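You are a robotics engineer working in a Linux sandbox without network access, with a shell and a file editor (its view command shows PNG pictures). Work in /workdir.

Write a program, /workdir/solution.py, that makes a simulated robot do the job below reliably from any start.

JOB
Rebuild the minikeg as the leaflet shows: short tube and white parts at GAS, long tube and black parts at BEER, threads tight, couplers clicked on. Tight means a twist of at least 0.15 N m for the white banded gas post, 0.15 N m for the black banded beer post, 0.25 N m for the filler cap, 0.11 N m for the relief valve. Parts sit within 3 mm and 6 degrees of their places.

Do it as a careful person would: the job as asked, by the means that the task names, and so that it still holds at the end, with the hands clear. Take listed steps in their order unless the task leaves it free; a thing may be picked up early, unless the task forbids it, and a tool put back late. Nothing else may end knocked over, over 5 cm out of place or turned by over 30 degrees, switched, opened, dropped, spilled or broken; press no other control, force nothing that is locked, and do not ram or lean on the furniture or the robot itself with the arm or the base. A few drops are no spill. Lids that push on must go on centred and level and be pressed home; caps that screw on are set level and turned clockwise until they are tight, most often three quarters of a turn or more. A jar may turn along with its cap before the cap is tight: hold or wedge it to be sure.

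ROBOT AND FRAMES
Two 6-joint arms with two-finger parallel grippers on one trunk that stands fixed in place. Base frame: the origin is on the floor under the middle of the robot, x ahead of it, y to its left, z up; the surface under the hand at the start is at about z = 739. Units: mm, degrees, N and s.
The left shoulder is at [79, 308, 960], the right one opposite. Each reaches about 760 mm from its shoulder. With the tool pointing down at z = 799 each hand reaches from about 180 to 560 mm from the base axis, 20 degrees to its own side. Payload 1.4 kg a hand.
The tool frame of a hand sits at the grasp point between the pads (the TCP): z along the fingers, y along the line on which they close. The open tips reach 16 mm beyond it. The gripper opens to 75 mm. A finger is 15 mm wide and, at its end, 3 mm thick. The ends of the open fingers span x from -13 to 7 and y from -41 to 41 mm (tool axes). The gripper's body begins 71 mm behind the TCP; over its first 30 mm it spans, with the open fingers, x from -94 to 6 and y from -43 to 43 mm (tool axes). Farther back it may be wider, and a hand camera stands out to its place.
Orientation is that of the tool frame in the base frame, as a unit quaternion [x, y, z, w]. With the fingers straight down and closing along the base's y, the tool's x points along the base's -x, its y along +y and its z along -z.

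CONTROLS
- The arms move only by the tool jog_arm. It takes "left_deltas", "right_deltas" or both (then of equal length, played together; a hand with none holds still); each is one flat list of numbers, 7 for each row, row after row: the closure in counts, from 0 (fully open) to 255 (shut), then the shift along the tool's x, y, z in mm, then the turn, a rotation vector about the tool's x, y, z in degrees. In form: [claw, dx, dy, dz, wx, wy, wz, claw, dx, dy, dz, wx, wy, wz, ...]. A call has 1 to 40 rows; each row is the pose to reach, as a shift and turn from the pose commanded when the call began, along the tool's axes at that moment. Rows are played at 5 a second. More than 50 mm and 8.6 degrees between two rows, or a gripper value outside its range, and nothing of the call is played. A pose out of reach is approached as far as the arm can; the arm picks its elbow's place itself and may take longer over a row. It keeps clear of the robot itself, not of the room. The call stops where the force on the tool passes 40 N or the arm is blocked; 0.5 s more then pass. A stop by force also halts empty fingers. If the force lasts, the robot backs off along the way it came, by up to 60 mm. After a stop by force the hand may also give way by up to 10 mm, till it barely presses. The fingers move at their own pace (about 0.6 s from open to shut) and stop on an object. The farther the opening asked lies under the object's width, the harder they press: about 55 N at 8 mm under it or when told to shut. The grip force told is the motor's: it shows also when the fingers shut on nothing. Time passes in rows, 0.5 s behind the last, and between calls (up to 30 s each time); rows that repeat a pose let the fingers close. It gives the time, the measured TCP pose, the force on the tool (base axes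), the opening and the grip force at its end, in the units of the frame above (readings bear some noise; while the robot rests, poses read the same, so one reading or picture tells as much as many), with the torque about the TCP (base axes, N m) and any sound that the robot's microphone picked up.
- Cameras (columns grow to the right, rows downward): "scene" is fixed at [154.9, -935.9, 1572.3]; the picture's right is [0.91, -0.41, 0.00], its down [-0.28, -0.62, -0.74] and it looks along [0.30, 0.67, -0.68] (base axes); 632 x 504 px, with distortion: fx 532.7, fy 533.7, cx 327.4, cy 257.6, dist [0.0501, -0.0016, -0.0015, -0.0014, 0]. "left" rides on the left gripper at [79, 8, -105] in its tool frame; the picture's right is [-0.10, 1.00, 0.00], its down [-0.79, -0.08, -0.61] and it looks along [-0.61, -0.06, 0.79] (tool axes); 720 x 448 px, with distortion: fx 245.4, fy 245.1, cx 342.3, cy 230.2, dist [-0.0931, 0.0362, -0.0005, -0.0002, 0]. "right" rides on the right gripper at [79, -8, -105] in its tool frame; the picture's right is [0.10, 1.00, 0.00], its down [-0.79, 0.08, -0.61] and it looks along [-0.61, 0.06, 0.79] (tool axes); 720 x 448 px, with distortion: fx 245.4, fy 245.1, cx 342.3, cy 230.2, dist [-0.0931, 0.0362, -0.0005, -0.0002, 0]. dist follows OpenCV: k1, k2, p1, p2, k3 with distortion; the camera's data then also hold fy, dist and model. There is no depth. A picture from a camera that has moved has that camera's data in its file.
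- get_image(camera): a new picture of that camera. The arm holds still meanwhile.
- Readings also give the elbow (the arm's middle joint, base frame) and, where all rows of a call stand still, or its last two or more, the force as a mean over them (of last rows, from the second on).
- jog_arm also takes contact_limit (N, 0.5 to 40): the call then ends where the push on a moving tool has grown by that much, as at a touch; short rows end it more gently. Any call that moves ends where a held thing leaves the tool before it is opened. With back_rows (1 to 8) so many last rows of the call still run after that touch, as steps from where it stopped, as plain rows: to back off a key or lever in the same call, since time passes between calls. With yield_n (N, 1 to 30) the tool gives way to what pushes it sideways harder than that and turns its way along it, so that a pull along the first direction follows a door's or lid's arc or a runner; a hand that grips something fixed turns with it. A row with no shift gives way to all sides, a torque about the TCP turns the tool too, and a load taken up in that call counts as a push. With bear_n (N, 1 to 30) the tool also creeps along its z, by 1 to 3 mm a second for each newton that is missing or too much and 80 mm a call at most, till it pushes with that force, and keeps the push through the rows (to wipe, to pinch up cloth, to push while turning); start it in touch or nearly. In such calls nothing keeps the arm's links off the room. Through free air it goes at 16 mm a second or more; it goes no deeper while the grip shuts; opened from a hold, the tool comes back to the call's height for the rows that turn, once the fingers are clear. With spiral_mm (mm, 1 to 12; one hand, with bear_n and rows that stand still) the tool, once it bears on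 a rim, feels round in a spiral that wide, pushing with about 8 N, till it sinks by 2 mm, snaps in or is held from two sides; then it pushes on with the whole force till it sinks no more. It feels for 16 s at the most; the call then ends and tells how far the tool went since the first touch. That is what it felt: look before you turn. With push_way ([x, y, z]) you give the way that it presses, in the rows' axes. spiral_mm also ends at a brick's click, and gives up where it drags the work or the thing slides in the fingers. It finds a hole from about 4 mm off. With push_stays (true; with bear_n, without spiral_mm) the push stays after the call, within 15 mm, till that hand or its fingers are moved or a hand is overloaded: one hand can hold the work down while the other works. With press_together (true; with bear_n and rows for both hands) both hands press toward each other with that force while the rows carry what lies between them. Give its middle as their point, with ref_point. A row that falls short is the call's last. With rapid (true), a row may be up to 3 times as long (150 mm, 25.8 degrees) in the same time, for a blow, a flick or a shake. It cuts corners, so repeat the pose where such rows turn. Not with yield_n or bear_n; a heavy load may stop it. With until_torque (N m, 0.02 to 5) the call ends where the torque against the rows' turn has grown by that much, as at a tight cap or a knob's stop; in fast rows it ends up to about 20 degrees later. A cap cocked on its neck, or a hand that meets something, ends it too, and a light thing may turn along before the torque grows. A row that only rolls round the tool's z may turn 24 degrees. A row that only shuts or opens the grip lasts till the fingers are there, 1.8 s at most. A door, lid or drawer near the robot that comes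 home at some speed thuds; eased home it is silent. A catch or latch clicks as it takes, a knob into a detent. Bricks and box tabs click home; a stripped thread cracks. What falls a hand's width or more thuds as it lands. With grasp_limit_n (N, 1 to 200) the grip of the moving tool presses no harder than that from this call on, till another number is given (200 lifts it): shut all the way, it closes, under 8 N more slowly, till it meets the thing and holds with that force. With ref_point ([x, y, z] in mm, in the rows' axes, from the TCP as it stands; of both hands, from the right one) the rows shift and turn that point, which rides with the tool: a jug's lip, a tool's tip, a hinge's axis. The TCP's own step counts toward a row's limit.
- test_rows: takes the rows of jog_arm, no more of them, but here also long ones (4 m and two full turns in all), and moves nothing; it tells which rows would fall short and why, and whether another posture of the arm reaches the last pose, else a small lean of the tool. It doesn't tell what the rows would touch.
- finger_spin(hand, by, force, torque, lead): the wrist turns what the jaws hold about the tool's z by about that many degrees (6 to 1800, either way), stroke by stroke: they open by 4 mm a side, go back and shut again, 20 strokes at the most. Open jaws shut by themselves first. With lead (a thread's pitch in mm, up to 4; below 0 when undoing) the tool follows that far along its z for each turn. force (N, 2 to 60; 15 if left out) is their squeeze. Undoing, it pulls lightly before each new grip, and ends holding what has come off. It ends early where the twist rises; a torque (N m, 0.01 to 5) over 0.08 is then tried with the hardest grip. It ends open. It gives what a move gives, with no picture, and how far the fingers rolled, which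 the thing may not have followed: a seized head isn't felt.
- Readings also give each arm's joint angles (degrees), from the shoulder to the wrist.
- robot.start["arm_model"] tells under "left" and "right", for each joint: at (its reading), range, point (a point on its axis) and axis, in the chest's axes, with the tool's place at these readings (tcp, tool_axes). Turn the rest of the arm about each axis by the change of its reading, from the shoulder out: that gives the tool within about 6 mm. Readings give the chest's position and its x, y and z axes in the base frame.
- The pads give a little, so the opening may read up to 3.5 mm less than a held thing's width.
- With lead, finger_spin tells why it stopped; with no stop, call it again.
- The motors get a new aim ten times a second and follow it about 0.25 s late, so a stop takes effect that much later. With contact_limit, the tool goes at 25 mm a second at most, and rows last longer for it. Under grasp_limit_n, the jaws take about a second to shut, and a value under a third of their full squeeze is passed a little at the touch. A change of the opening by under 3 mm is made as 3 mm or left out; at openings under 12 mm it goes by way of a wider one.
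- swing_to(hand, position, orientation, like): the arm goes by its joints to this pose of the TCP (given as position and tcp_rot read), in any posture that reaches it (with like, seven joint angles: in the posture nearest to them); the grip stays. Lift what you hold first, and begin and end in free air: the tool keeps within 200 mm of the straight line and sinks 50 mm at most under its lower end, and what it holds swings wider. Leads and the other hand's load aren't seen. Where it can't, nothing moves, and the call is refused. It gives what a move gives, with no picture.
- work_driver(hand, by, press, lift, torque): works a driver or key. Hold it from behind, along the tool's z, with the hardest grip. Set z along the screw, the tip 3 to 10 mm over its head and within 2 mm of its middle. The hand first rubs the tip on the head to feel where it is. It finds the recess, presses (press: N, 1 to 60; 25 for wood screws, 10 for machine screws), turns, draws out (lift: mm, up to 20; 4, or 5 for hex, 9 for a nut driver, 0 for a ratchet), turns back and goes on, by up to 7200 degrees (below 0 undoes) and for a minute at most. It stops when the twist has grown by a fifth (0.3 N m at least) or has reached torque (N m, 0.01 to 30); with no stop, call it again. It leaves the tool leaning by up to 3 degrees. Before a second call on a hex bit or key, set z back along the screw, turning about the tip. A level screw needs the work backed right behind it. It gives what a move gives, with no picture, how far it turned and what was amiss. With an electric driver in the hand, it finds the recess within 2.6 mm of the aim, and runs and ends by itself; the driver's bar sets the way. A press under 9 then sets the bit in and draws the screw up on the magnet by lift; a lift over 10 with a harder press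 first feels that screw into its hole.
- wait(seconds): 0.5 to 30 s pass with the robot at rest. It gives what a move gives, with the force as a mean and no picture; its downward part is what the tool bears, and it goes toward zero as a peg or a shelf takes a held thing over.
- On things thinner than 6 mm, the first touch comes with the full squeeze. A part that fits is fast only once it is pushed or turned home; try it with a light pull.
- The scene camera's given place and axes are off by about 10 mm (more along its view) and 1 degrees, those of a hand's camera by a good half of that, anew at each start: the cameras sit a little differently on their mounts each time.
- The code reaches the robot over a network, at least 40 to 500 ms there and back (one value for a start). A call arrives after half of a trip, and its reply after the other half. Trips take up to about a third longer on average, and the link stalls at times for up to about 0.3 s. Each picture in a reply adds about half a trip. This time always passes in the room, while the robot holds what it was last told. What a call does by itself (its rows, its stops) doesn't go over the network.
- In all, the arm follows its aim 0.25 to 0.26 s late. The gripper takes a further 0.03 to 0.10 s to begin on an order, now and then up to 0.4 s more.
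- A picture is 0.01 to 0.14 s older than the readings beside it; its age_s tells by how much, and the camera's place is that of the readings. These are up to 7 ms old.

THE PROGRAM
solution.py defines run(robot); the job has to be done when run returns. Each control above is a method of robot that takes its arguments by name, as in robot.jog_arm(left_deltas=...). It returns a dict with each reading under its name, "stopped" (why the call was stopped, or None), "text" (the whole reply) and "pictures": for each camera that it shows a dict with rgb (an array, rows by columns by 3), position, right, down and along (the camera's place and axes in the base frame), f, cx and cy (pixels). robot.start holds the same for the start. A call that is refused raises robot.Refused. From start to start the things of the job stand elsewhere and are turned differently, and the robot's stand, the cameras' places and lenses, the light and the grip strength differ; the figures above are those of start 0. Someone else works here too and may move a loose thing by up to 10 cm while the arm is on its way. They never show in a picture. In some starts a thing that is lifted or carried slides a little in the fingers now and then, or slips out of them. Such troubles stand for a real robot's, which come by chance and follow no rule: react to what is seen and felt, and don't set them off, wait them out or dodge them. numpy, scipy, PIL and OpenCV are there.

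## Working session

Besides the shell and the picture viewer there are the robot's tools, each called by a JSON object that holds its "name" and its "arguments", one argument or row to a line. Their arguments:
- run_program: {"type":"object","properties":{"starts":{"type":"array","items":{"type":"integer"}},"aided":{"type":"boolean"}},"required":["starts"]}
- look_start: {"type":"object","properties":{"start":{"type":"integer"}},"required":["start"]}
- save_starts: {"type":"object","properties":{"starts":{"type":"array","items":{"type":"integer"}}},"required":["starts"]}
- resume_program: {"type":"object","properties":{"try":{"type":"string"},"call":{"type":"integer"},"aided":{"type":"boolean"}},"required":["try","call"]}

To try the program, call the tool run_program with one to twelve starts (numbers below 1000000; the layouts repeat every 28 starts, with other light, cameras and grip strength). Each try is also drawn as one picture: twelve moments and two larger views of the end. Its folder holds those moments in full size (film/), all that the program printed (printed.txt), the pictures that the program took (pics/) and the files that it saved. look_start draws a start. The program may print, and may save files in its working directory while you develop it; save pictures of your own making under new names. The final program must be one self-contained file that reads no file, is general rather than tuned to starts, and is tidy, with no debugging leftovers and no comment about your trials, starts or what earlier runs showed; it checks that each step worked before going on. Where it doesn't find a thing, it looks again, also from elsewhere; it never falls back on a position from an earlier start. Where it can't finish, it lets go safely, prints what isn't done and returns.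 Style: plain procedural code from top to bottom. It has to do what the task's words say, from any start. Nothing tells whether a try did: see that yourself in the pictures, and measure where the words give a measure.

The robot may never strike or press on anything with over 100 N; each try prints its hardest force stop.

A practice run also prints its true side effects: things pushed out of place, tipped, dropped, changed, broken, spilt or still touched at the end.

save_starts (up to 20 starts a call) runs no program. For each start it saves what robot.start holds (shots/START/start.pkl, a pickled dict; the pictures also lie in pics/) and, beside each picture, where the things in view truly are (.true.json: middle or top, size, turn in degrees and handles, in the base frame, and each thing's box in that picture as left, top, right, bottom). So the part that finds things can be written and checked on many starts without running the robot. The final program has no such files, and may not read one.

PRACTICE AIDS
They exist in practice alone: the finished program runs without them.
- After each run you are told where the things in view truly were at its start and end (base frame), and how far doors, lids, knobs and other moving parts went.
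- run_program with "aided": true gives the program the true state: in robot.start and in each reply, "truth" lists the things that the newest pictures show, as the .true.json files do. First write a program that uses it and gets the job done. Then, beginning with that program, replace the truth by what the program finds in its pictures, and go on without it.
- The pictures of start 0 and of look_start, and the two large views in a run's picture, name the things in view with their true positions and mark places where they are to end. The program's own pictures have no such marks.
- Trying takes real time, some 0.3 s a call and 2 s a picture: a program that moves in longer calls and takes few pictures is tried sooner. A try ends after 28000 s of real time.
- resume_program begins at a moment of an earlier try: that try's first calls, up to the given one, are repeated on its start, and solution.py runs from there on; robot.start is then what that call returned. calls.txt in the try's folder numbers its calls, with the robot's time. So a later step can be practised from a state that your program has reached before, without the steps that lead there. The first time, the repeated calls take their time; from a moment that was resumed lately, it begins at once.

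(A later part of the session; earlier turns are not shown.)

```bash
cd /workdir; python3 -c "
import pickle, pprint
s=pickle.load(open('shots/0/start.pkl','rb'))
for k,v in s.items():
    if k=='pictures':
        for c,p in v.items():
            print(c,{a:(b if a!='rgb' else b.shape) for a,b in p.items()})
    else: print(k, ':', v)
"
python3 - <<'E'
import json,glob
for s in range(30):
    th={}
    for c in ['scene','left','right']:
        try: d=json.load(open(f'/workdir/shots/{s}/pics/000_{c}.true.json'))
        except Exception as e: continue
        for t in d['things']:
            th[(t['name'],tuple(t['centre']))]=t
    print('---',s)
    for k in sorted(th):
        t=th[k]; print('  ',t['name'],t['centre'],t['size'],t['yaw'],t['tilt'], {a:b for a,b in t.items() if a not in('name','centre','size','yaw','tilt','box','foot_top_z')} or '')
E
```

```text
stopped : None
text : clock: 0.0
left_position: [292.0, 415.7, 991.8]
left_tcp_rot: [-0.002, 1.0, 0.006, -0.003]
left_force: [0.1, -0.3, 0.1]
left_torque: [0.0, 0.01, 0.01]
left_gripper_width: 74.9
left_grip_force: 0.0
left_joint angles: [-22.3, 6.0, 0.0, 95.6, 78.4, 90.8, -22.1]
left_elbow: [104.1, 317.9, 1222.9]
right_position: [318.7, -230.7, 994.8]
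right_tcp_rot: [0.0, 1.0, 0.005, 0.001]
right_force: [-0.3, -1.1, 0.0]
right_torque: [0.03, 0.01, 0.03]
right_gripper_width: 74.9
right_grip_force: 0.0
right_joint angles: [12.6, 8.3, 0.0, 92.4, 79.2, 89.5, 12.6]
right_elbow: [116.0, -287.1, 1221.0]
chest position: [0.0, -0.1, 960.0]
chest axes: [[1.0, 0.0, 0.0], [0.0, 1.0, 0.0], [0.0, 0.0, 1.0]]
clock : 0.0
left_position : [292.0, 415.7, 991.8]
left_tcp_rot : [-0.002, 1.0, 0.006, -0.003]
left_force : [0.1, -0.3, 0.1]
left_torque : [0.0, 0.01, 0.01]
left_gripper_width : 74.9
left_grip_force : 0.0
left_joint angles : [-22.3, 6.0, 0.0, 95.6, 78.4, 90.8, -22.1]
left_elbow : [104.1, 317.9, 1222.9]
right_position : [318.7, -230.7, 994.8]
right_tcp_rot : [0.0, 1.0, 0.005, 0.001]
right_force : [-0.3, -1.1, 0.0]
right_torque : [0.03, 0.01, 0.03]
right_gripper_width : 74.9
right_grip_force : 0.0
right_joint angles : [12.6, 8.3, 0.0, 92.4, 79.2, 89.5, 12.6]
right_elbow : [116.0, -287.1, 1221.0]
chest position : [0.0, -0.1, 960.0]
chest axes : [[1.0, 0.0, 0.0], [0.0, 1.0, 0.0], [0.0, 0.0, 1.0]]
scene {'position': array([ 154.9, -935.9, 1572.3]), 'right': array([ 0.9109, -0.4127,  0.    ]), 'down': array([-0.2795, -0.617 , -0.7357]), 'along': array([ 0.3036,  0.6701, -0.6773]), 'f': 532.7, 'cx': 327.4, 'cy': 257.6, 'fy': 533.7, 'dist': array([ 0.0501, -0.0016, -0.0015, -0.0014,  0.    ]), 'model': 'radial', 'age_s': 0.108, 'rgb': (504, 632, 3)}
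right {'position': array([ 240.2, -238.6, 1098.8]), 'right': array([-0.0981,  0.9951,  0.0091]), 'down': array([0.7861, 0.0719, 0.614 ]), 'along': array([ 0.6103,  0.0674, -0.7893]), 'f': 245.4, 'cx': 342.3, 'cy': 230.2, 'fy': 245.1, 'dist': array([-0.0931,  0.0362, -0.0005, -0.0002,  0.    ]), 'model': 'radial', 'age_s': 0.118, 'rgb': (448, 720, 3)}
left {'position': array([ 213.9,  421.6, 1096.3]), 'right': array([0.0941, 0.9955, 0.0105]), 'down': array([ 0.7909, -0.0811,  0.6065]), 'along': array([ 0.6046, -0.0487, -0.795 ]), 'f': 245.4, 'cx': 342.3, 'cy': 230.2, 'fy': 245.1, 'dist': array([-0.0931,  0.0362, -0.0005, -0.0002,  0.    ]), 'model': 'radial', 'age_s': 0.109, 'rgb': (448, 720, 3)}
arm_model : {'left': {'at': [-22.3, 6.01, 0.0, 95.65, 78.42, 90.78, -22.1], 'range': [[-148.0, 173.0], [-88.0, 118.0], [0.0, 0.0], [2.0, 175.0], [-88.0, 88.0], [2.0, 178.0], [-118.0, 118.0]], 'point': [[60.0, 300.0, -40.9], [78.5, 307.6, 0.0], [78.5, 307.6, 0.0], [104.1, 318.1, 262.5], [337.3, 413.7, 271.8], [373.8, 428.7, 197.7], [337.0, 414.1, 162.5]], 'axis': [[0.0, 0.0, -1.0], [-0.3794, 0.9252, 0.0], [0.0, 0.0, 0.0], [-0.3794, 0.9252, 0.0], [-0.3794, 0.9252, 0.0], [0.9252, 0.3794, -0.0014], [0.0065, -0.012, 0.9999]], 'slides': [False, False, False, False, False, False, False], 'tcp': [292.1, 415.5, 31.8], 'tool_axes': [[-1.0, -0.0035, 0.0064], [-0.0034, 0.9999, 0.0121], [-0.0065, 0.012, -0.9999]]}, 'right': {'at': [12.62, 8.25, 0.0, 92.37, 79.2, 89.46, 12.58], 'range': [[-148.0, 173.0], [-88.0, 118.0], [0.0, 0.0], [2.0, 175.0], [-88.0, 88.0], [2.0, 178.0], [-118.0, 118.0]], 'point': [[60.0, -300.0, -40.9], [79.5, -295.6, 0.0], [79.5, -295.6, 0.0], [116.5, -287.3, 261.3], [362.3, -232.3, 275.1], [401.0, -223.7, 201.2], [362.5, -231.9, 165.8]], 'axis': [[0.0, 0.0, 1.0], [-0.2185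, 0.9758, 0.0], [0.0, 0.0, 0.0], [-0.2185, 0.9758, 0.0], [-0.2185, 0.9758, 0.0], [-0.9758, -0.2185, -0.0031], [0.001, 0.0098, -1.0]], 'slides': [False, False, False, False, False, False, False], 'tcp': [318.7, -230.7, 34.7], 'tool_axes': [[-1.0, -0.0007, -0.001], [-0.0007, 1.0, 0.0098], [0.001, 0.0098, -1.0]]}}
--- 0
   beer coupler [355.0, -378.0, 753.0] [30.0, 30.0, 60.0] -87.0 94 
   black banded beer post [464.0, 301.0, 752.0] [26.0, 26.0, 41.0] -51.0 90 
   filler cap [476.0, -119.0, 753.0] [54.0, 53.0, 28.0] -103.0 0 
   gas coupler [398.0, -272.0, 753.0] [30.0, 30.0, 60.0] 159.0 94 
   long beer tube [542.0, 202.0, 810.0] [14.0, 14.0, 130.0] -81.0 0 
   minikeg [308.0, -129.0, 815.0] [174.0, 171.0, 152.0] -174.0 0 
   parts block [424.0, 135.0, 748.0] [140.0, 50.0, 18.0] -93.0 0 
   poppet valve [291.0, 188.0, 752.0] [11.0, 11.0, 27.0] -104.0 0 
   poppet valve [626.0, 143.0, 752.0] [11.0, 11.0, 27.0] 164.0 0 
   relief valve [618.0, -48.0, 749.0] [21.0, 20.0, 30.0] -91.0 90 
   sealing ring [599.0, -226.0, 743.0] [55.0, 54.0, 8.0] 83.0 0 
   short gas tube [618.0, 175.0, 744.0] [14.0, 14.0, 52.0] 110.0 87 
   tube rack [548.0, 171.0, 757.0] [120.0, 60.0, 36.0] -81.0 0 
   white banded gas post [470.0, -13.0, 752.0] [26.0, 26.0, 41.0] -159.0 90 
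--- 1
   beer coupler [522.0, -268.0, 753.0] [30.0, 30.0, 60.0] 70.0 94 
   black banded beer post [651.0, 319.0, 752.0] [26.0, 26.0, 41.0] 64.0 90 
   filler cap [328.0, -283.0, 753.0] [54.0, 53.0, 28.0] -20.0 0 
   gas coupler [428.0, -236.0, 753.0] [30.0, 30.0, 60.0] 158.0 94 
   long beer tube [595.0, 210.0, 810.0] [14.0, 14.0, 130.0] -79.0 0 
   minikeg [434.0, -54.0, 815.0] [174.0, 171.0, 152.0] 49.0 0 
   parts block [427.0, 195.0, 748.0] [140.0, 50.0, 18.0] -90.0 0 
   poppet valve [244.0, 102.0, 753.0] [11.0, 11.0, 27.0] 23.0 0 
   poppet valve [254.0, 35.0, 745.0] [11.0, 11.0, 27.0] -14.0 90 
   relief valve [475.0, 288.0, 750.0] [21.0, 20.0, 30.0] 106.0 90 
   sealing ring [250.0, 37.0, 743.0] [55.0, 54.0, 8.0] 91.0 0 
   short gas tube [603.0, 30.0, 765.0] [14.0, 14.0, 52.0] 66.0 0 
   tube rack [601.0, 179.0, 757.0] [120.0, 60.0, 36.0] -79.0 0 
   white banded gas post [272.0, 325.0, 752.0] [26.0, 26.0, 41.0] -67.0 90 
--- 2
   beer coupler [540.0, -404.0, 757.0] [30.0, 30.0, 60.0] -67.0 94 
   black banded beer post [317.0, -142.0, 756.0] [26.0, 26.0, 41.0] 85.0 90 
   filler cap [627.0, -340.0, 757.0] [54.0, 53.0, 28.0] -14.0 0 
   gas coupler [441.0, -363.0, 757.0] [30.0, 30.0, 60.0] 22.0 94 
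   long beer tube [683.0, 149.0, 814.0] [14.0, 14.0, 130.0] -101.0 0 
   minikeg [464.0, -161.0, 819.0] [174.0, 171.0, 152.0] 51.0 0 
   parts block [486.0, 137.0, 752.0] [140.0, 50.0, 18.0] -94.0 0 
   poppet valve [291.0, 6.0, 757.0] [11.0, 11.0, 27.0] -29.0 0 
   relief valve [314.0, 53.0, 753.0] [21.0, 20.0, 30.0] 8.0 90 
   sealing ring [573.0, -537.0, 747.0] [55.0, 54.0, 8.0] -44.0 0 
   short gas tube [583.0, 64.0, 769.0] [14.0, 14.0, 52.0] 78.0 0 
   white banded gas post [367.0, 53.0, 756.0] [26.0, 26.0, 41.0] 88.0 90 
--- 3
   beer coupler [579.0, -247.0, 747.0] [30.0, 30.0, 60.0] -107.0 94 
   black banded beer post [292.0, 174.0, 746.0] [26.0, 26.0, 41.0] -83.0 90 
   filler cap [409.0, -374.0, 747.0] [54.0, 53.0, 28.0] 117.0 0 
   gas coupler [566.0, -103.0, 747.0] [30.0, 30.0, 60.0] 143.0 94 
   long beer tube [458.0, 343.0, 804.0] [14.0, 14.0, 130.0] -97.0 0 
   minikeg [359.0, -60.0, 809.0] [174.0, 171.0, 152.0] 154.0 0 
   parts block [369.0, 237.0, 742.0] [140.0, 50.0, 18.0] -90.0 0 
   poppet valve [303.0, 336.0, 747.0] [11.0, 11.0, 27.0] 35.0 0 
   poppet valve [531.0, 254.0, 747.0] [11.0, 11.0, 27.0] 120.0 0 
   relief valve [234.0, 245.0, 744.0] [21.0, 20.0, 30.0] 179.0 90 
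   sealing ring [426.0, -247.0, 737.0] [55.0, 54.0, 8.0] -101.0 0 
   short gas tube [537.0, 289.0, 759.0] [14.0, 14.0, 52.0] -104.0 0 
   tube rack [454.0, 312.0, 751.0] [120.0, 60.0, 36.0] -97.0 0 
   white banded gas post [194.0, 382.0, 746.0] [26.0, 26.0, 41.0] -90.0 90 
--- 4
   beer coupler [371.0, -296.0, 756.0] [30.0, 30.0, 60.0] -163.0 94 
   black banded beer post [187.0, 10.0, 755.0] [26.0, 26.0, 41.0] -20.0 90 
   filler cap [348.0, -189.0, 756.0] [54.0, 53.0, 28.0] -153.0 0 
   gas coupler [435.0, -174.0, 756.0] [30.0, 30.0, 60.0] -6.0 94 
   long beer tube [473.0, 363.0, 813.0] [14.0, 14.0, 130.0] -69.0 0 
   minikeg [319.0, 79.0, 818.0] [174.0, 171.0, 152.0] -178.0 0 
   parts block [366.0, 288.0, 751.0] [140.0, 50.0, 18.0] -89.0 0 
   poppet valve [546.0, 57.0, 756.0] [11.0, 11.0, 27.0] -76.0 0 
   poppet valve [576.0, 70.0, 756.0] [11.0, 11.0, 27.0] 87.0 0 
   relief valve [300.0, -77.0, 753.0] [21.0, 20.0, 30.0] -157.0 90 
   sealing ring [255.0, -87.0, 746.0] [55.0, 54.0, 8.0] 152.0 0 
   short gas tube [587.0, 134.0, 768.0] [14.0, 14.0, 52.0] 70.0 0 
   tube rack [484.0, 333.0, 760.0] [120.0, 60.0, 36.0] -69.0 0 
   white banded gas post [447.0, 153.0, 755.0] [26.0, 26.0, 41.0] -133.0 90 
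--- 5
   beer coupler [593.0, -337.0, 761.0] [30.0, 30.0, 60.0] 33.0 94 
   black banded beer post [294.0, 132.0, 760.0] [26.0, 26.0, 41.0] 149.0 90 
   filler cap [571.0, -37.0, 761.0] [54.0, 53.0, 28.0] -42.0 0 
   gas coupler [445.0, -184.0, 761.0] [30.0, 30.0, 60.0] -5.0 94 
   long beer tube [476.0, 338.0, 818.0] [14.0, 14.0, 130.0] -81.0 0 
   minikeg [380.0, 2.0, 823.0] [174.0, 171.0, 152.0] 90.0 0 
   parts block [392.0, 265.0, 756.0] [140.0, 50.0, 18.0] -85.0 0 
   poppet valve [263.0, 358.0, 761.0] [11.0, 11.0, 27.0] -27.0 0 
   poppet valve [503.0, 182.0, 761.0] [11.0, 11.0, 27.0] -93.0 0 
   relief valve [580.0, 38.0, 758.0] [21.0, 20.0, 30.0] -159.0 90 
   sealing ring [398.0, -270.0, 751.0] [55.0, 54.0, 8.0] 54.0 0 
   short gas tube [454.0, 134.0, 773.0] [14.0, 14.0, 52.0] 111.0 0 
   tube rack [482.0, 307.0, 765.0] [120.0, 60.0, 36.0] -81.0 0 
   white banded gas post [558.0, 210.0, 760.0] [26.0, 26.0, 41.0] -2.0 90 
--- 6
   beer coupler [414.0, -350.0, 749.0] [30.0, 30.0, 60.0] -12.0 94 
   black banded beer post [401.0, 335.0, 748.0] [26.0, 26.0, 41.0] -53.0 90 
   filler cap [416.0, -424.0, 750.0] [54.0, 53.0, 28.0] -83.0 0 
   gas coupler [541.0, -96.0, 749.0] [30.0, 30.0, 60.0] 36.0 94 
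   long beer tube [478.0, 216.0, 807.0] [14.0, 14.0, 130.0] -89.0 0 
   minikeg [344.0, -79.0, 812.0] [174.0, 171.0, 152.0] 111.0 0 
   parts block [368.0, 180.0, 745.0] [140.0, 50.0, 18.0] -91.0 0 
   poppet valve [270.0, 286.0, 749.0] [11.0, 11.0, 27.0] 18.0 0 
   poppet valve [486.0, -11.0, 749.0] [11.0, 11.0, 27.0] -137.0 0 
   relief valve [200.0, 252.0, 746.0] [21.0, 20.0, 30.0] -6.0 90 
   sealing ring [247.0, -296.0, 740.0] [55.0, 54.0, 8.0] 80.0 0 
   short gas tube [570.0, 8.0, 762.0] [14.0, 14.0, 52.0] 16.0 0 
   tube rack [479.0, 184.0, 754.0] [120.0, 60.0, 36.0] -89.0 0 
   white banded gas post [626.0, 195.0, 748.0] [26.0, 26.0, 41.0] 25.0 90 
--- 7
   beer coupler [329.0, -464.0, 751.0] [30.0, 30.0, 60.0] 178.0 94 
   black banded beer post [528.0, -57.0, 750.0] [26.0, 26.0, 41.0] -79.0 90 
   filler cap [331.0, -359.0, 751.0] [54.0, 53.0, 28.0] -99.0 0 
   gas coupler [466.0, -261.0, 751.0] [30.0, 30.0, 60.0] 141.0 94 
   leaflet [675.0, -296.0, 870.0] [420.0, 193.0, 265.0] -88.0 0 
   long beer tube [478.0, 225.0, 808.0] [14.0, 14.0, 130.0] -88.0 0 
   minikeg [315.0, -117.0, 813.0] [174.0, 171.0, 152.0] 99.0 0 
   parts block [370.0, 129.0, 746.0] [140.0, 50.0, 18.0] -90.0 0 
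   poppet valve [180.0, -55.0, 751.0] [11.0, 11.0, 27.0] 39.0 0 
   poppet valve [235.0, 33.0, 751.0] [11.0, 11.0, 27.0] -165.0 0 
   relief valve [463.0, -56.0, 748.0] [21.0, 20.0, 30.0] 25.0 90 
   sealing ring [247.0, -273.0, 741.0] [55.0, 54.0, 8.0] -3.0 0 
   short gas tube [558.0, 132.0, 763.0] [14.0, 14.0, 52.0] -54.0 0 
   tube rack [479.0, 193.0, 755.0] [120.0, 60.0, 36.0] -88.0 0 
   white banded gas post [256.0, 189.0, 750.0] [26.0, 26.0, 41.0] 112.0 90 
--- 8
   beer coupler [331.0, -453.0, 752.0] [30.0, 30.0, 60.0] -55.0 94 
   black banded beer post [320.0, 346.0, 751.0] [26.0, 26.0, 41.0] 81.0 90 
   filler cap [327.0, -301.0, 752.0] [54.0, 53.0, 28.0] -42.0 0 
   gas coupler [478.0, -232.0, 752.0] [30.0, 30.0, 60.0] -24.0 94 
   leaflet [622.0, -394.0, 871.0] [420.0, 193.0, 265.0] -96.0 0 
   long beer tube [468.0, 285.0, 809.0] [14.0, 14.0, 130.0] -85.0 0 
   minikeg [388.0, -68.0, 814.0] [174.0, 171.0, 152.0] -90.0 0 
   parts block [365.0, 223.0, 747.0] [140.0, 50.0, 18.0] -95.0 0 
   poppet valve [411.0, 168.0, 752.0] [11.0, 11.0, 27.0] -67.0 0 
   poppet valve [463.0, 63.0, 752.0] [11.0, 11.0, 27.0] 142.0 0 
   relief valve [518.0, 62.0, 748.0] [21.0, 20.0, 30.0] 154.0 90 
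   sealing ring [222.0, -229.0, 742.0] [55.0, 54.0, 8.0] 130.0 0 
   short gas tube [504.0, 126.0, 764.0] [14.0, 14.0, 52.0] -141.0 0 
   tube rack [471.0, 253.0, 756.0] [120.0, 60.0, 36.0] -85.0 0 
   white banded gas post [200.0, 62.0, 751.0] [26.0, 26.0, 41.0] -29.0 90 
--- 9
   beer coupler [534.0, -298.0, 749.0] [30.0, 30.0, 60.0] 160.0 94 
   black banded beer post [282.0, 251.0, 748.0] [26.0, 26.0, 41.0] -20.0 90 
   filler cap [578.0, -203.0, 749.0] [54.0, 53.0, 28.0] 59.0 0 
   gas coupler [584.0, -111.0, 749.0] [30.0, 30.0, 60.0] 148.0 94 
   long beer tube [539.0, 216.0, 806.0] [14.0, 14.0, 130.0] -103.0 0 
   minikeg [388.0, -60.0, 811.0] [174.0, 171.0, 152.0] 84.0 0 
   parts block [434.0, 184.0, 744.0] [140.0, 50.0, 18.0] -88.0 0 
   poppet valve [462.0, 276.0, 749.0] [11.0, 11.0, 27.0] -155.0 0 
   poppet valve [621.0, 119.0, 749.0] [11.0, 11.0, 27.0] 127.0 0 
   relief valve [598.0, 66.0, 745.0] [21.0, 20.0, 30.0] 46.0 90 
   sealing ring [320.0, -245.0, 739.0] [55.0, 54.0, 8.0] 64.0 0 
   short gas tube [687.0, 81.0, 761.0] [14.0, 14.0, 52.0] -46.0 0 
   tube rack [531.0, 185.0, 753.0] [120.0, 60.0, 36.0] -103.0 0 
   white banded gas post [287.0, 87.0, 748.0] [26.0, 26.0, 41.0] -31.0 90 
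--- 10
   beer coupler [441.0, -433.0, 755.0] [30.0, 30.0, 60.0] -164.0 94 
   black banded beer post [153.0, -130.0, 754.0] [26.0, 26.0, 41.0] 115.0 90 
   filler cap [249.0, -196.0, 755.0] [54.0, 53.0, 28.0] 117.0 0 
   gas coupler [349.0, -378.0, 755.0] [30.0, 30.0, 60.0] -20.0 94 
   leaflet [627.0, -483.0, 874.0] [420.0, 193.0, 265.0] -96.0 0 
   long beer tube [445.0, 134.0, 812.0] [14.0, 14.0, 130.0] -97.0 0 
   minikeg [414.0, -147.0, 817.0] [174.0, 171.0, 152.0] 162.0 0 
   parts block [355.0, 102.0, 750.0] [140.0, 50.0, 18.0] -96.0 0 
   poppet valve [159.0, -70.0, 755.0] [11.0, 11.0, 27.0] -22.0 0 
   poppet valve [393.0, -1.0, 755.0] [11.0, 11.0, 27.0] -98.0 0 
   relief valve [310.0, 115.0, 752.0] [21.0, 20.0, 30.0] -124.0 90 
   sealing ring [184.0, -393.0, 745.0] [55.0, 54.0, 8.0] -26.0 0 
   short gas tube [563.0, 1.0, 767.0] [14.0, 14.0, 52.0] -124.0 0 
   tube rack [442.0, 102.0, 759.0] [120.0, 60.0, 36.0] -97.0 0 
   white banded gas post [245.0, 54.0, 754.0] [26.0, 26.0, 41.0] 0.0 90 
--- 11
   beer coupler [444.0, -439.0, 758.0] [30.0, 30.0, 60.0] 111.0 94 
   black banded beer post [390.0, 118.0, 757.0] [26.0, 26.0, 41.0] -149.0 90 
   filler cap [530.0, -460.0, 758.0] [54.0, 53.0, 28.0] 138.0 0 
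   gas coupler [555.0, -255.0, 758.0] [30.0, 30.0, 60.0] 100.0 94 
   long beer tube [731.0, 71.0, 815.0] [14.0, 14.0, 130.0] -79.0 0 
   minikeg [412.0, -186.0, 820.0] [174.0, 171.0, 152.0] -22.0 0 
   parts block [517.0, 87.0, 753.0] [140.0, 50.0, 18.0] -97.0 0 
   poppet valve [622.0, -134.0, 758.0] [11.0, 11.0, 27.0] 40.0 0 
   poppet valve [677.0, -74.0, 758.0] [11.0, 11.0, 27.0] -8.0 0 
< truncated lines 220-251 >
...- 14
   beer coupler [499.0, -272.0, 750.0] [30.0, 30.0, 60.0] 143.0 94 
   black banded beer post [327.0, 199.0, 749.0] [26.0, 26.0, 41.0] 131.0 90 
   filler cap [298.0, -241.0, 750.0] [54.0, 53.0, 28.0] -59.0 0 
   gas coupler [559.0, -162.0, 750.0] [30.0, 30.0, 60.0] 180.0 94 
   long beer tube [529.0, 232.0, 807.0] [14.0, 14.0, 130.0] -69.0 0 
   minikeg [409.0, 25.0, 812.0] [174.0, 171.0, 152.0] -93.0 0 
   parts block [416.0, 214.0, 745.0] [140.0, 50.0, 18.0] -94.0 0 
   poppet valve [252.0, 310.0, 750.0] [11.0, 11.0, 27.0] -95.0 0 
   poppet valve [609.0, 64.0, 750.0] [11.0, 11.0, 27.0] -148.0 0 
   relief valve [558.0, 2.0, 746.0] [21.0, 20.0, 30.0] 23.0 90 
   sealing ring [459.0, -145.0, 740.0] [55.0, 54.0, 8.0] 153.0 0 
   short gas tube [629.0, -11.0, 762.0] [14.0, 14.0, 52.0] 65.0 0 
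   tube rack [541.0, 203.0, 754.0] [120.0, 60.0, 36.0] -69.0 0 
   white banded gas post [225.0, 81.0, 749.0] [26.0, 26.0, 41.0] -115.0 90 
--- 15
   beer coupler [429.0, -316.0, 759.0] [30.0, 30.0, 60.0] 17.0 94 
   black banded beer post [556.0, 153.0, 758.0] [26.0, 26.0, 41.0] -4.0 90 
   filler cap [456.0, -504.0, 759.0] [54.0, 53.0, 28.0] 1.0 0 
   gas coupler [421.0, -245.0, 759.0] [30.0, 30.0, 60.0] -149.0 94 
   long beer tube [658.0, 172.0, 816.0] [14.0, 14.0, 130.0] -108.0 0 
   minikeg [468.0, -76.0, 821.0] [174.0, 171.0, 152.0] -103.0 0 
   parts block [468.0, 205.0, 754.0] [140.0, 50.0, 18.0] -109.0 0 
   poppet valve [362.0, 173.0, 758.0] [11.0, 11.0, 27.0] -97.0 0 
   poppet valve [437.0, 71.0, 758.0] [11.0, 11.0, 27.0] 124.0 0 
   relief valve [489.0, 139.0, 755.0] [21.0, 20.0, 30.0] 130.0 90 
   sealing ring [526.0, -412.0, 749.0] [55.0, 54.0, 8.0] -71.0 0 
   short gas tube [608.0, 52.0, 771.0] [14.0, 14.0, 52.0] -9.0 0 
   white banded gas post [321.0, 243.0, 758.0] [26.0, 26.0, 41.0] -86.0 90 
--- 16
   beer coupler [478.0, -436.0, 749.0] [30.0, 30.0, 60.0] -121.0 94 
   black banded beer post [406.0, 48.0, 748.0] [26.0, 26.0, 41.0] 155.0 90 
   filler cap [401.0, -531.0, 750.0] [54.0, 53.0, 28.0] 65.0 0 
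   gas coupler [368.0, -341.0, 749.0] [30.0, 30.0, 60.0] 129.0 94 
   long beer tube [601.0, 209.0, 807.0] [14.0, 14.0, 130.0] -73.0 0 
   minikeg [422.0, -173.0, 812.0] [174.0, 171.0, 152.0] -7.0 0 
   parts block [489.0, 112.0, 745.0] [140.0, 50.0, 18.0] -94.0 0 
   poppet valve [564.0, -2.0, 749.0] [11.0, 11.0, 27.0] 139.0 0 
   poppet valve [661.0, 30.0, 749.0] [11.0, 11.0, 27.0] 109.0 0 
   relief valve [373.0, 210.0, 746.0] [21.0, 20.0, 30.0] -77.0 90 
   sealing ring [562.0, -347.0, 740.0] [55.0, 54.0, 8.0] 138.0 0 
   short gas tube [595.0, 60.0, 762.0] [14.0, 14.0, 52.0] 136.0 0 
   white banded gas post [389.0, 148.0, 748.0] [26.0, 26.0, 41.0] -179.0 90 
--- 17
   beer coupler [635.0, -308.0, 751.0] [30.0, 30.0, 60.0] 104.0 94 
   black banded beer post [350.0, 151.0, 750.0] [26.0, 26.0, 41.0] -69.0 90 
   filler cap [480.0, -468.0, 751.0] [54.0, 53.0, 28.0] 51.0 0 
   gas coupler [542.0, -248.0, 751.0] [30.0, 30.0, 60.0] -25.0 94 
   long beer tube [572.0, 246.0, 808.0] [14.0, 14.0, 130.0] -77.0 0 
   minikeg [465.0, 16.0, 813.0] [174.0, 171.0, 152.0] -74.0 0 
   parts block [427.0, 207.0, 746.0] [140.0, 50.0, 18.0] -86.0 0 
   poppet valve [304.0, 68.0, 750.0] [11.0, 11.0, 27.0] 74.0 0 
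   poppet valve [313.0, 258.0, 750.0] [11.0, 11.0, 27.0] 17.0 0 
   relief valve [507.0, -118.0, 747.0] [21.0, 20.0, 30.0] 162.0 90 
   sealing ring [292.0, -134.0, 741.0] [55.0, 54.0, 8.0] -29.0 0 
   short gas tube [609.0, 22.0, 763.0] [14.0, 14.0, 52.0] -99.0 0 
   tube rack [579.0, 215.0, 755.0] [120.0, 60.0, 36.0] -77.0 0 
   white banded gas post [557.0, 370.0, 750.0] [26.0, 26.0, 41.0] -84.0 90 
--- 18
   beer coupler [472.0, -426.0, 758.0] [30.0, 30.0, 60.0] -123.0 94 
   black banded beer post [295.0, 70.0, 757.0] [26.0, 26.0, 41.0] 49.0 90 
   filler cap [382.0, -413.0, 759.0] [54.0, 53.0, 28.0] 9.0 0 
   gas coupler [472.0, -317.0, 758.0] [30.0, 30.0, 60.0] -179.0 94 
   long beer tube [682.0, 85.0, 816.0] [14.0, 14.0, 130.0] -74.0 0 
   minikeg [380.0, -159.0, 821.0] [174.0, 171.0, 152.0] 56.0 0 
   parts block [454.0, 93.0, 754.0] [140.0, 50.0, 18.0] -92.0 0 
   poppet valve [528.0, 205.0, 758.0] [11.0, 11.0, 27.0] -162.0 0 
   poppet valve [544.0, -183.0, 758.0] [11.0, 11.0, 27.0] -29.0 0 
   relief valve [342.0, 6.0, 755.0] [21.0, 20.0, 30.0] 2.0 90 
   sealing ring [578.0, -333.0, 749.0] [55.0, 54.0, 8.0] 122.0 0 
   short gas tube [495.0, -11.0, 771.0] [14.0, 14.0, 52.0] 94.0 0 
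   white banded gas post [623.0, -148.0, 757.0] [26.0, 26.0, 41.0] 140.0 90 
--- 19
   beer coupler [336.0, -461.0, 745.0] [30.0, 30.0, 60.0] 83.0 94 
   black banded beer post [446.0, -18.0, 744.0] [26.0, 26.0, 41.0] 0.0 90 
   filler cap [256.0, -272.0, 745.0] [54.0, 53.0, 28.0] 6.0 0 
   gas coupler [433.0, -374.0, 745.0] [30.0, 30.0, 60.0] -142.0 94 
   leaflet [599.0, -514.0, 864.0] [420.0, 193.0, 265.0] -86.0 0 
   long beer tube [517.0, 177.0, 802.0] [14.0, 14.0, 130.0] -117.0 0 
   minikeg [245.0, -102.0, 807.0] [174.0, 171.0, 152.0] 20.0 0 
   parts block [333.0, 117.0, 740.0] [140.0, 50.0, 18.0] -90.0 0 
   poppet valve [278.0, 256.0, 745.0] [11.0, 11.0, 27.0] 174.0 0 
   relief valve [447.0, -157.0, 742.0] [21.0, 20.0, 30.0] 10.0 90 
   sealing ring [396.0, -286.0, 735.0] [55.0, 54.0, 8.0] 32.0 0 
   short gas tube [398.0, 132.0, 757.0] [14.0, 14.0, 52.0] 129.0 0 
   tube rack [502.0, 148.0, 749.0] [120.0, 60.0, 36.0] -117.0 0 
   white banded gas post [401.0, -80.0, 744.0] [26.0, 26.0, 41.0] 146.0 90 
--- 20
   beer coupler [324.0, -307.0, 761.0] [30.0, 30.0, 60.0] 97.0 94 
   black banded beer post [291.0, 99.0, 760.0] [26.0, 26.0, 41.0] -131.0 90 
   filler cap [248.0, -306.0, 761.0] [54.0, 53.0, 28.0] 100.0 0 
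   gas coupler [499.0, -212.0, 761.0] [30.0, 30.0, 60.0] -108.0 94 
   leaflet [673.0, -408.0, 880.0] [420.0, 193.0, 265.0] -90.0 0 
   long beer tube [472.0, 200.0, 818.0] [14.0, 14.0, 130.0] -113.0 0 
   minikeg [329.0, -132.0, 823.0] [174.0, 171.0, 152.0] -93.0 0 
   parts block [364.0, 181.0, 756.0] [140.0, 50.0, 18.0] -94.0 0 
   poppet valve [361.0, 293.0, 761.0] [11.0, 11.0, 27.0] -39.0 0 
   poppet valve [541.0, 40.0, 761.0] [11.0, 11.0, 27.0] -147.0 0 
   relief valve [375.0, 29.0, 758.0] [21.0, 20.0, 30.0] 44.0 90 
   sealing ring [535.0, -88.0, 751.0] [55.0, 54.0, 8.0] -38.0 0 
   short gas tube [549.0, -3.0, 773.0] [14.0, 14.0, 52.0] -18.0 0 
   tube rack [460.0, 171.0, 765.0] [120.0, 60.0, 36.0] -113.0 0 
   white banded gas post [285.0, 168.0, 760.0] [26.0, 26.0, 41.0] 145.0 90 
--- 21
   beer coupler [528.0, -210.0, 761.0] [30.0, 30.0, 60.0] -63.0 94 
   black banded beer post [293.0, -141.0, 760.0] [26.0, 26.0, 41.0] 17.0 90 
   filler cap [312.0, -355.0, 761.0] [54.0, 53.0, 28.0] -9.0 0 
   gas coupler [469.0, -280.0, 761.0] [30.0, 30.0, 60.0] 10.0 94 
   long beer tube [510.0, 239.0, 818.0] [14.0, 14.0, 130.0] -81.0 0 
   minikeg [476.0, -34.0, 823.0] [174.0, 171.0, 152.0] 8.0 0 
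   parts block [432.0, 192.0, 756.0] [140.0, 50.0, 18.0] -93.0 0 
   poppet valve [307.0, 218.0, 761.0] [11.0, 11.0, 27.0] -114.0 0 
   poppet valve [398.0, 231.0, 761.0] [11.0, 11.0, 27.0] -81.0 0 
   relief valve [265.0, 278.0, 758.0] [21.0, 20.0, 30.0] -71.0 90 
   sealing ring [248.0, -252.0, 751.0] [55.0, 54.0, 8.0] -141.0 0 
   short gas tube [611.0, 97.0, 773.0] [14.0, 14.0, 52.0] -103.0 0 
   tube rack [515.0, 207.0, 765.0] [120.0, 60.0, 36.0] -81.0 0 
   white banded gas post [315.0, -13.0, 760.0] [26.0, 26.0, 41.0] 57.0 90 
--- 22
   beer coupler [449.0, -310.0, 744.0] [30.0, 30.0, 60.0] -126.0 94 
   black banded beer post [612.0, 65.0, 743.0] [26.0, 26.0, 41.0] -80.0 90 
   filler cap [391.0, -225.0, 744.0] [54.0, 53.0, 28.0] -155.0 0 
   gas coupler [490.0, -137.0, 744.0] [30.0, 30.0, 60.0] -152.0 94 
   long beer tube [520.0, 335.0, 801.0] [14.0, 14.0, 130.0] -86.0 0 
   minikeg [400.0, 15.0, 806.0] [174.0, 171.0, 152.0] -158.0 0 
   parts block [415.0, 259.0, 739.0] [140.0, 50.0, 18.0] -84.0 0 
   poppet valve [448.0, 341.0, 743.0] [11.0, 11.0, 27.0] -56.0 0 
   relief valve [568.0, 407.0, 740.0] [21.0, 20.0, 30.0] -99.0 90 
   sealing ring [623.0, -376.0, 734.0] [55.0, 54.0, 8.0] -74.0 0 
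   short gas tube [357.0, 199.0, 756.0] [14.0, 14.0, 52.0] 51.0 0 
   tube rack [522.0, 303.0, 748.0] [120.0, 60.0, 36.0] -86.0 0 
   white banded gas post [659.0, 112.0, 743.0] [26.0, 26.0, 41.0] -161.0 90 
--- 23
   beer coupler [476.0, -406.0, 754.0] [30.0, 30.0, 60.0] 130.0 94 
   black banded beer post [302.0, -123.0, 753.0] [26.0, 26.0, 41.0] 140.0 90 
   filler cap [322.0, -495.0, 755.0] [54.0, 53.0, 28.0] 90.0 0 
   gas coupler [623.0, -291.0, 754.0] [30.0, 30.0, 60.0] -57.0 94 
   long beer tube [642.0, 149.0, 812.0] [14.0, 14.0, 130.0] -114.0 0 
   minikeg [486.0, -141.0, 817.0] [174.0, 171.0, 152.0] 6.0 0 
   parts block [483.0, 79.0, 750.0] [140.0, 50.0, 18.0] -93.0 0 
   poppet valve [310.0, 153.0, 754.0] [11.0, 11.0, 27.0] 175.0 0 
   poppet valve [322.0, 33.0, 754.0] [11.0, 11.0, 27.0] -23.0 0 
   relief valve [548.0, -291.0, 751.0] [21.0, 20.0, 30.0] 40.0 90 
   sealing ring [404.0, -329.0, 745.0] [55.0, 54.0, 8.0] -2.0 0 
   short gas tube [537.0, 16.0, 767.0] [14.0, 14.0, 52.0] 4.0 0 
   tube rack [629.0, 120.0, 759.0] [120.0, 60.0, 36.0] -114.0 0 
   white banded gas post [661.0, -119.0, 753.0] [26.0, 26.0, 41.0] 59.0 90 
--- 24
   beer coupler [530.0, -282.0, 754.0] [30.0, 30.0, 60.0] -17.0 94 
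   black banded beer post [627.0, 28.0, 753.0] [26.0, 26.0, 41.0] -73.0 90 
   filler cap [294.0, -212.0, 755.0] [54.0, 53.0, 28.0] -98.0 0 
   gas coupler [473.0, -140.0, 754.0] [30.0, 30.0, 60.0] 39.0 94 
   long beer tube [510.0, 283.0, 812.0] [14.0, 14.0, 130.0] -119.0 0 
   minikeg [380.0, 20.0, 817.0] [174.0, 171.0, 152.0] 49.0 0 
   parts block [392.0, 236.0, 750.0] [140.0, 50.0, 18.0] -86.0 0 
   poppet valve [389.0, 338.0, 754.0] [11.0, 11.0, 27.0] 46.0 0 
   poppet valve [526.0, 46.0, 754.0] [11.0, 11.0, 27.0] 27.0 0 
   relief valve [225.0, 312.0, 751.0] [21.0, 20.0, 30.0] 62.0 90 
   sealing ring [426.0, -279.0, 745.0] [55.0, 54.0, 8.0] 116.0 0 
   short gas tube [292.0, 205.0, 767.0] [14.0, 14.0, 52.0] -67.0 0 
   tube rack [494.0, 255.0, 759.0] [120.0, 60.0, 36.0] -119.0 0 
   white banded gas post [471.0, 432.0, 753.0] [26.0, 26.0, 41.0] 95.0 90 
--- 25
   beer coupler [538.0, -560.0, 750.0] [30.0, 30.0, 60.0] 177.0 94 
   black banded beer post [263.0, 248.0, 749.0] [26.0, 26.0, 41.0] -82.0 90 
   filler cap [416.0, -460.0, 750.0] [54.0, 53.0, 28.0] 103.0 0 
   gas coupler [472.0, -337.0, 750.0] [30.0, 30.0, 60.0] -26.0 94 
   long beer tube [529.0, 188.0, 807.0] [14.0, 14.0, 130.0] -90.0 0 
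   minikeg [411.0, -130.0, 812.0] [174.0, 171.0, 152.0] 46.0 0 
   parts block [400.0, 131.0, 745.0] [140.0, 50.0, 18.0] -90.0 0 
   poppet valve [354.0, 33.0, 750.0] [11.0, 11.0, 27.0] -44.0 0 
   poppet valve [605.0, -10.0, 750.0] [11.0, 11.0, 27.0] 151.0 0 
   relief valve [249.0, -29.0, 746.0] [21.0, 20.0, 30.0] -132.0 90 
   sealing ring [510.0, -412.0, 740.0] [55.0, 54.0, 8.0] 180.0 0 
   short gas tube [517.0, 27.0, 762.0] [14.0, 14.0, 52.0] 130.0 0 
   tube rack [530.0, 156.0, 754.0] [120.0, 60.0, 36.0] -90.0 0 
   white banded gas post [228.0, 45.0, 749.0] [26.0, 26.0, 41.0] -96.0 90 
--- 26
   beer coupler [567.0, -436.0, 754.0] [30.0, 30.0, 60.0] -10.0 94 
   black banded beer post [338.0, 73.0, 753.0] [26.0, 26.0, 41.0] 24.0 90 
   filler cap [555.0, -94.0, 754.0] [54.0, 53.0, 28.0] 48.0 0 
   gas coupler [453.0, -297.0, 754.0] [30.0, 30.0, 60.0] 147.0 94 
   long beer tube [558.0, 225.0, 811.0] [14.0, 14.0, 130.0] -89.0 0 
   minikeg [395.0, -100.0, 816.0] [174.0, 171.0, 152.0] -85.0 0 
   parts block [459.0, 189.0, 749.0] [140.0, 50.0, 18.0] -93.0 0 
   poppet valve [500.0, 175.0, 754.0] [11.0, 11.0, 27.0] 30.0 0 
   poppet valve [517.0, 54.0, 754.0] [11.0, 11.0, 27.0] 68.0 0 
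   relief valve [310.0, 233.0, 751.0] [21.0, 20.0, 30.0] -34.0 90 
   sealing ring [653.0, -56.0, 744.0] [55.0, 54.0, 8.0] 103.0 0 
   short gas tube [513.0, 285.0, 766.0] [14.0, 14.0, 52.0] 48.0 0 
   tube rack [558.0, 193.0, 758.0] [120.0, 60.0, 36.0] -89.0 0 
   white banded gas post [606.0, 75.0, 753.0] [26.0, 26.0, 41.0] 90.0 90 
--- 27
   beer coupler [462.0, -251.0, 750.0] [30.0, 30.0, 60.0] -128.0 94 
   black banded beer post [673.0, 211.0, 749.0] [26.0, 26.0, 41.0] -9.0 90 
   filler cap [577.0, -393.0, 750.0] [54.0, 53.0, 28.0] 169.0 0 
   gas coupler [609.0, -208.0, 750.0] [30.0, 30.0, 60.0] -31.0 94 
   long beer tube [597.0, 315.0, 807.0] [14.0, 14.0, 130.0] -103.0 0 
   minikeg [449.0, -28.0, 812.0] [174.0, 171.0, 152.0] -92.0 0 
   parts block [493.0, 212.0, 745.0] [140.0, 50.0, 18.0] -96.0 0 
   poppet valve [383.0, 107.0, 750.0] [11.0, 11.0, 27.0] -75.0 0 
   relief valve [368.0, 175.0, 746.0] [21.0, 20.0, 30.0] 172.0 90 
   sealing ring [359.0, -167.0, 740.0] [55.0, 54.0, 8.0] 176.0 0 
   short gas tube [503.0, 109.0, 762.0] [14.0, 14.0, 52.0] -36.0 0 
   tube rack [590.0, 283.0, 754.0] [120.0, 60.0, 36.0] -103.0 0 
   white banded gas post [285.0, -5.0, 749.0] [26.0, 26.0, 41.0] -59.0 90 
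--- 28
   beer coupler [355.0, -378.0, 752.0] [30.0, 30.0, 60.0] -87.0 94 
   black banded beer post [464.0, 301.0, 751.0] [26.0, 26.0, 41.0] -51.0 90 
   filler cap [476.0, -119.0, 752.0] [54.0, 53.0, 28.0] -103.0 0 
   gas coupler [398.0, -272.0, 752.0] [30.0, 30.0, 60.0] 159.0 94 
   long beer tube [542.0, 202.0, 809.0] [14.0, 14.0, 130.0] -81.0 0 
   minikeg [308.0, -129.0, 814.0] [174.0, 171.0, 152.0] -174.0 0 
   parts block [424.0, 135.0, 747.0] [140.0, 50.0, 18.0] -93.0 0 
   poppet valve [291.0, 188.0, 752.0] [11.0, 11.0, 27.0] -104.0 0 
   poppet valve [626.0, 143.0, 752.0] [11.0, 11.0, 27.0] 164.0 0 
   relief valve [618.0, -48.0, 749.0] [21.0, 20.0, 30.0] -91.0 90 
   sealing ring [599.0, -226.0, 742.0] [55.0, 54.0, 8.0] 83.0 0 
   short gas tube [618.0, 175.0, 743.0] [14.0, 14.0, 52.0] 110.0 87 
   tube rack [548.0, 171.0, 756.0] [120.0, 60.0, 36.0] -81.0 0 
   white banded gas post [470.0, -13.0, 751.0] [26.0, 26.0, 41.0] -159.0 90 
--- 29
   beer coupler [522.0, -268.0, 745.0] [30.0, 30.0, 60.0] 70.0 94 
   black banded beer post [651.0, 319.0, 744.0] [26.0, 26.0, 41.0] 64.0 90 
   filler cap [328.0, -283.0, 745.0] [54.0, 53.0, 28.0] -20.0 0 
   gas coupler [428.0, -236.0, 745.0] [30.0, 30.0, 60.0] 158.0 94 
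   long beer tube [595.0, 210.0, 802.0] [14.0, 14.0, 130.0] -79.0 0 
   minikeg [434.0, -54.0, 807.0] [174.0, 171.0, 152.0] 49.0 0 
   parts block [427.0, 195.0, 740.0] [140.0, 50.0, 18.0] -90.0 0 
   poppet valve [244.0, 102.0, 745.0] [11.0, 11.0, 27.0] 23.0 0 
   poppet valve [254.0, 35.0, 736.0] [11.0, 11.0, 27.0] -14.0 90 
   relief valve [475.0, 288.0, 741.0] [21.0, 20.0, 30.0] 106.0 90 
   sealing ring [250.0, 37.0, 735.0] [55.0, 54.0, 8.0] 91.0 0 
   short gas tube [603.0, 30.0, 757.0] [14.0, 14.0, 52.0] 66.0 0 
   tube rack [601.0, 179.0, 749.0] [120.0, 60.0, 36.0] -79.0 0 
   white banded gas post [272.0, 325.0, 744.0] [26.0, 26.0, 41.0] -67.0 90 
```

```bash
cd /workdir; mkdir -p tmp; python3 - <<'E'
import cv2, numpy as np
im=cv2.imread('shots/7/pics/000_scene.png')
cv2.imwrite('tmp/a.png',cv2.resize(im,None,fx=2,fy=2,interpolation=cv2.INTER_CUBIC))
E
```

```text
(no output)
```

View /workdir/tmp/a.png

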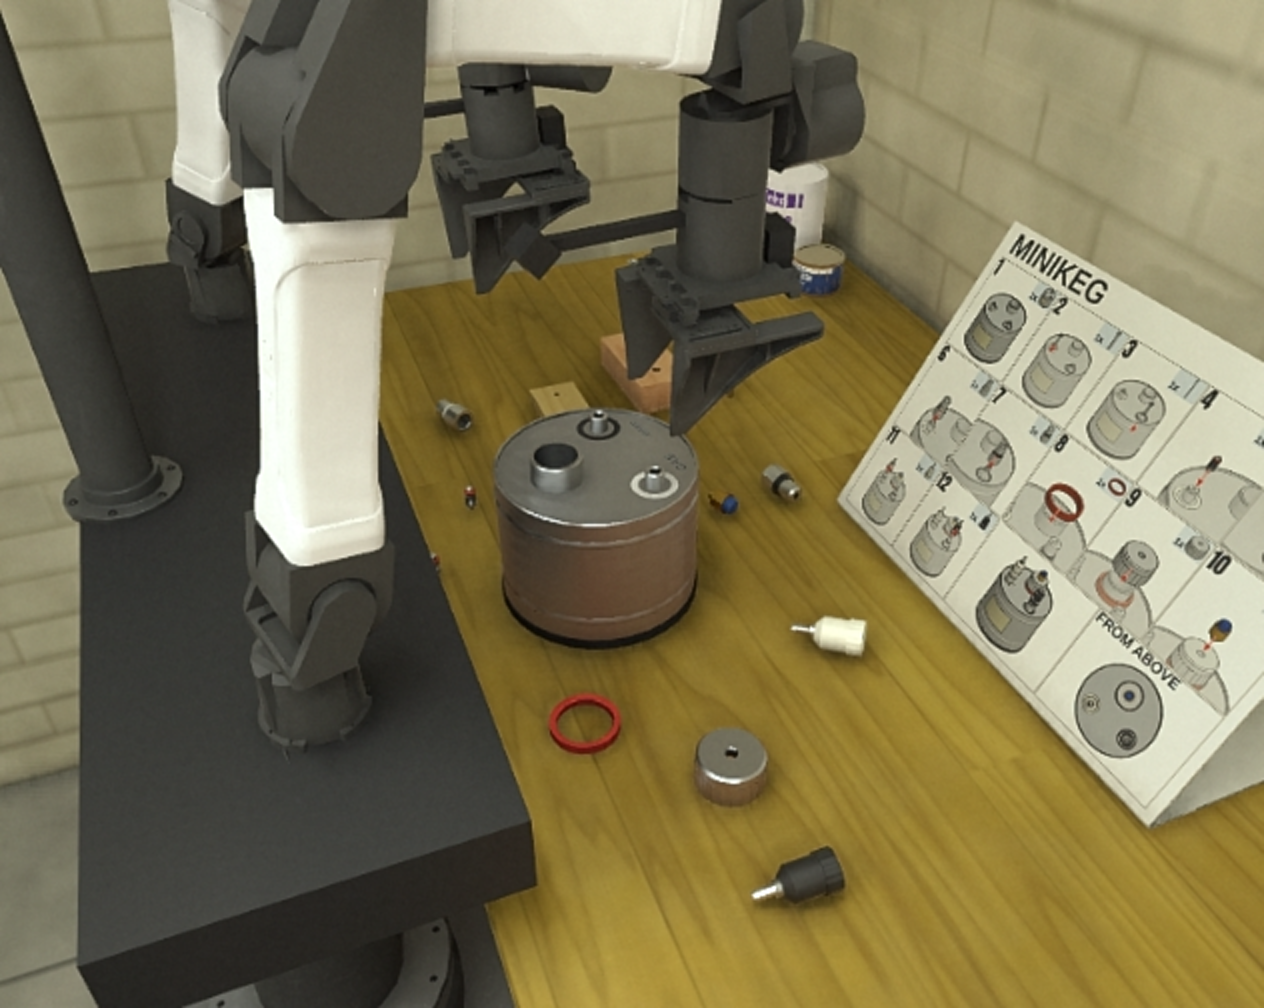

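{"name": "look_start", "arguments": {
  "start": 7
}}

```text
clock: 0.0
left_position: [266.3, 56.2, 992.7]
left_tcp_rot: [0.003, 1.0, 0.008, -0.003]
left_force: [-1.3, 0.4, -0.2]
left_torque: [0.0, 0.01, -0.01]
left_gripper_width: 74.9
left_grip_force: 0.0
left_joint angles: [44.5, 18.0, 0.0, 80.8, 82.0, 90.5, 44.3]
left_elbow: [132.9, 229.0, 1210.9]
right_position: [329.9, -214.7, 993.1]
right_tcp_rot: [-0.002, 1.0, 0.003, 0.0]
right_force: [-0.7, -0.2, 0.8]
right_torque: [0.04, 0.03, -0.03]
right_gripper_width: 74.9
right_grip_force: 0.1
right_joint angles: [15.1, 11.6, 0.0, 88.7, 79.5, 89.6, 14.9]
right_elbow: [130.9, -281.0, 1218.9]
chest position: [0.1, -0.0, 960.1]
chest axes: [[1.0, -0.0002, 0.0], [0.0002, 1.0, 0.0], [0.0, 0.0, 1.0]]
pictures: runs/003_start7/pics/000_scene.png, runs/003_start7/pics/000_right.png, runs/003_start7/pics/000_left.png
```

```bash
cd /workdir; mkdir -p dev; cat > dev/lib0.py <<'E'
import numpy as np, cv2, time, pickle, json, os
from scipy.spatial.transform import Rotation as Rot
np.set_printoptions(precision=2, suppress=True, linewidth=160)
S = {}
def unit(v):
    v = np.asarray(v, float); return v / np.linalg.norm(v)
def rot(axis, deg):
    return Rot.from_rotvec(unit(axis) * np.radians(deg)).as_matrix()
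def pose(R, p):
    T = np.eye(4); T[:3, :3] = R; T[:3, 3] = p; return T
def inv(T):
    return pose(T[:3, :3].T, -T[:3, :3].T @ T[:3, 3])
def rv(R):
    return np.degrees(Rot.from_matrix(R).as_rotvec())
def read(h, r=None):
    r = r or S['r']
    return pose(Rot.from_quat(r[h + '_tcp_rot']).as_matrix(), r[h + '_position'])
DOWN = np.diag([-1., 1, -1])
def tool(yaw=0, tilt=0):
    """yaw: heading in which the camera looks; tilt>0: fingers swing toward that heading (camera goes down)"""
    return rot([0, 0, 1], yaw) @ rot([0, 1, 0], -tilt) @ DOWN
def init(robot):
    S['robot'] = robot; S['r'] = robot.start
    S['cmd'] = {h: read(h) for h in ('left', 'right')}
    S['claw'] = {'left': 0, 'right': 0}
    S['log'] = []
def call(name, **kw):
    r = getattr(S['robot'], name)(**kw)
    if 'left_position' in r: S['r'] = r
    return r
def rows_to(h, T, step=35, astep=7.5, T0=None):
    C = S['cmd'][h]; A = C if T0 is None else T0
    D = inv(A) @ T
    w = rv(D[:3, :3])
    n = int(max(1, np.ceil(np.linalg.norm(D[:3, 3]) / step), np.ceil(np.linalg.norm(w) / astep)))
    return [A @ pose(Rot.from_rotvec(np.radians(w) * (i / n)).as_matrix(), D[:3, 3] * i / n) for i in range(1, n + 1)]
def play(h, Ts, claw=None, **kw):
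    if claw is not None: S['claw'][h] = claw
    r = None
    for k in range(0, len(Ts), 40):
        part = Ts[k:k + 40]; Ci = inv(S['cmd'][h]); flat = []
        for T in part:
            D = Ci @ T
            flat += [float(S['claw'][h])] + [float(x) for x in D[:3, 3]] + [float(x) for x in rv(D[:3, :3])]
        r = call('jog_arm', **{h + '_deltas': flat}, **kw)
        S['cmd'][h] = part[-1]
        if r['stopped']:
            print('STOP', r['stopped']); S['cmd'][h] = read(h); break
    return r
def move(h, T, claw=None, step=35, astep=7.5, hold=0, **kw):
    return play(h, rows_to(h, T, step, astep) + [T] * hold, claw, **kw)
def err(h):
    M = read(h); C = S['cmd'][h]
    return np.r_[M[:3, 3] - C[:3, 3], rv(M[:3, :3] @ C[:3, :3].T)]
def snap(cam, tag=''):
    r = call('get_image', camera=cam)
    S['log'].append((tag, cam, r))
    return r
def dump():
    pickle.dump(S['log'], open('log.pkl', 'wb'))
CAMP = {'left': np.array([79, 8, -105.]), 'right': np.array([79, -8, -105.])}
E
cat > dev/e1.py <<'E'
def run(robot):
    init(robot)
    print(os.getcwd(), os.listdir('.'), os.path.exists('/workdir/dev'), os.cpu_count())
    print(robot.start.keys())
    print(robot.start['truth'])
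    h='right'
    r=move(h,pose(tool(0,20),[430,-300,1000]))
    print(r['text']); print(r.keys()); print(err(h))
    r=snap(h); print(r['text']); print(r.keys())
    for y in (-400,-300,-200):
        for x,z in ((590,960),(540,880)):
            r=move(h,pose(tool(0,15),[x,y,z]))
            print(err(h), r['right_joint angles'], r['right_force'],r['clock'])
            snap(h)
    dump()
E
cat dev/lib0.py dev/e1.py > solution.py
```

```text
(no output)
```

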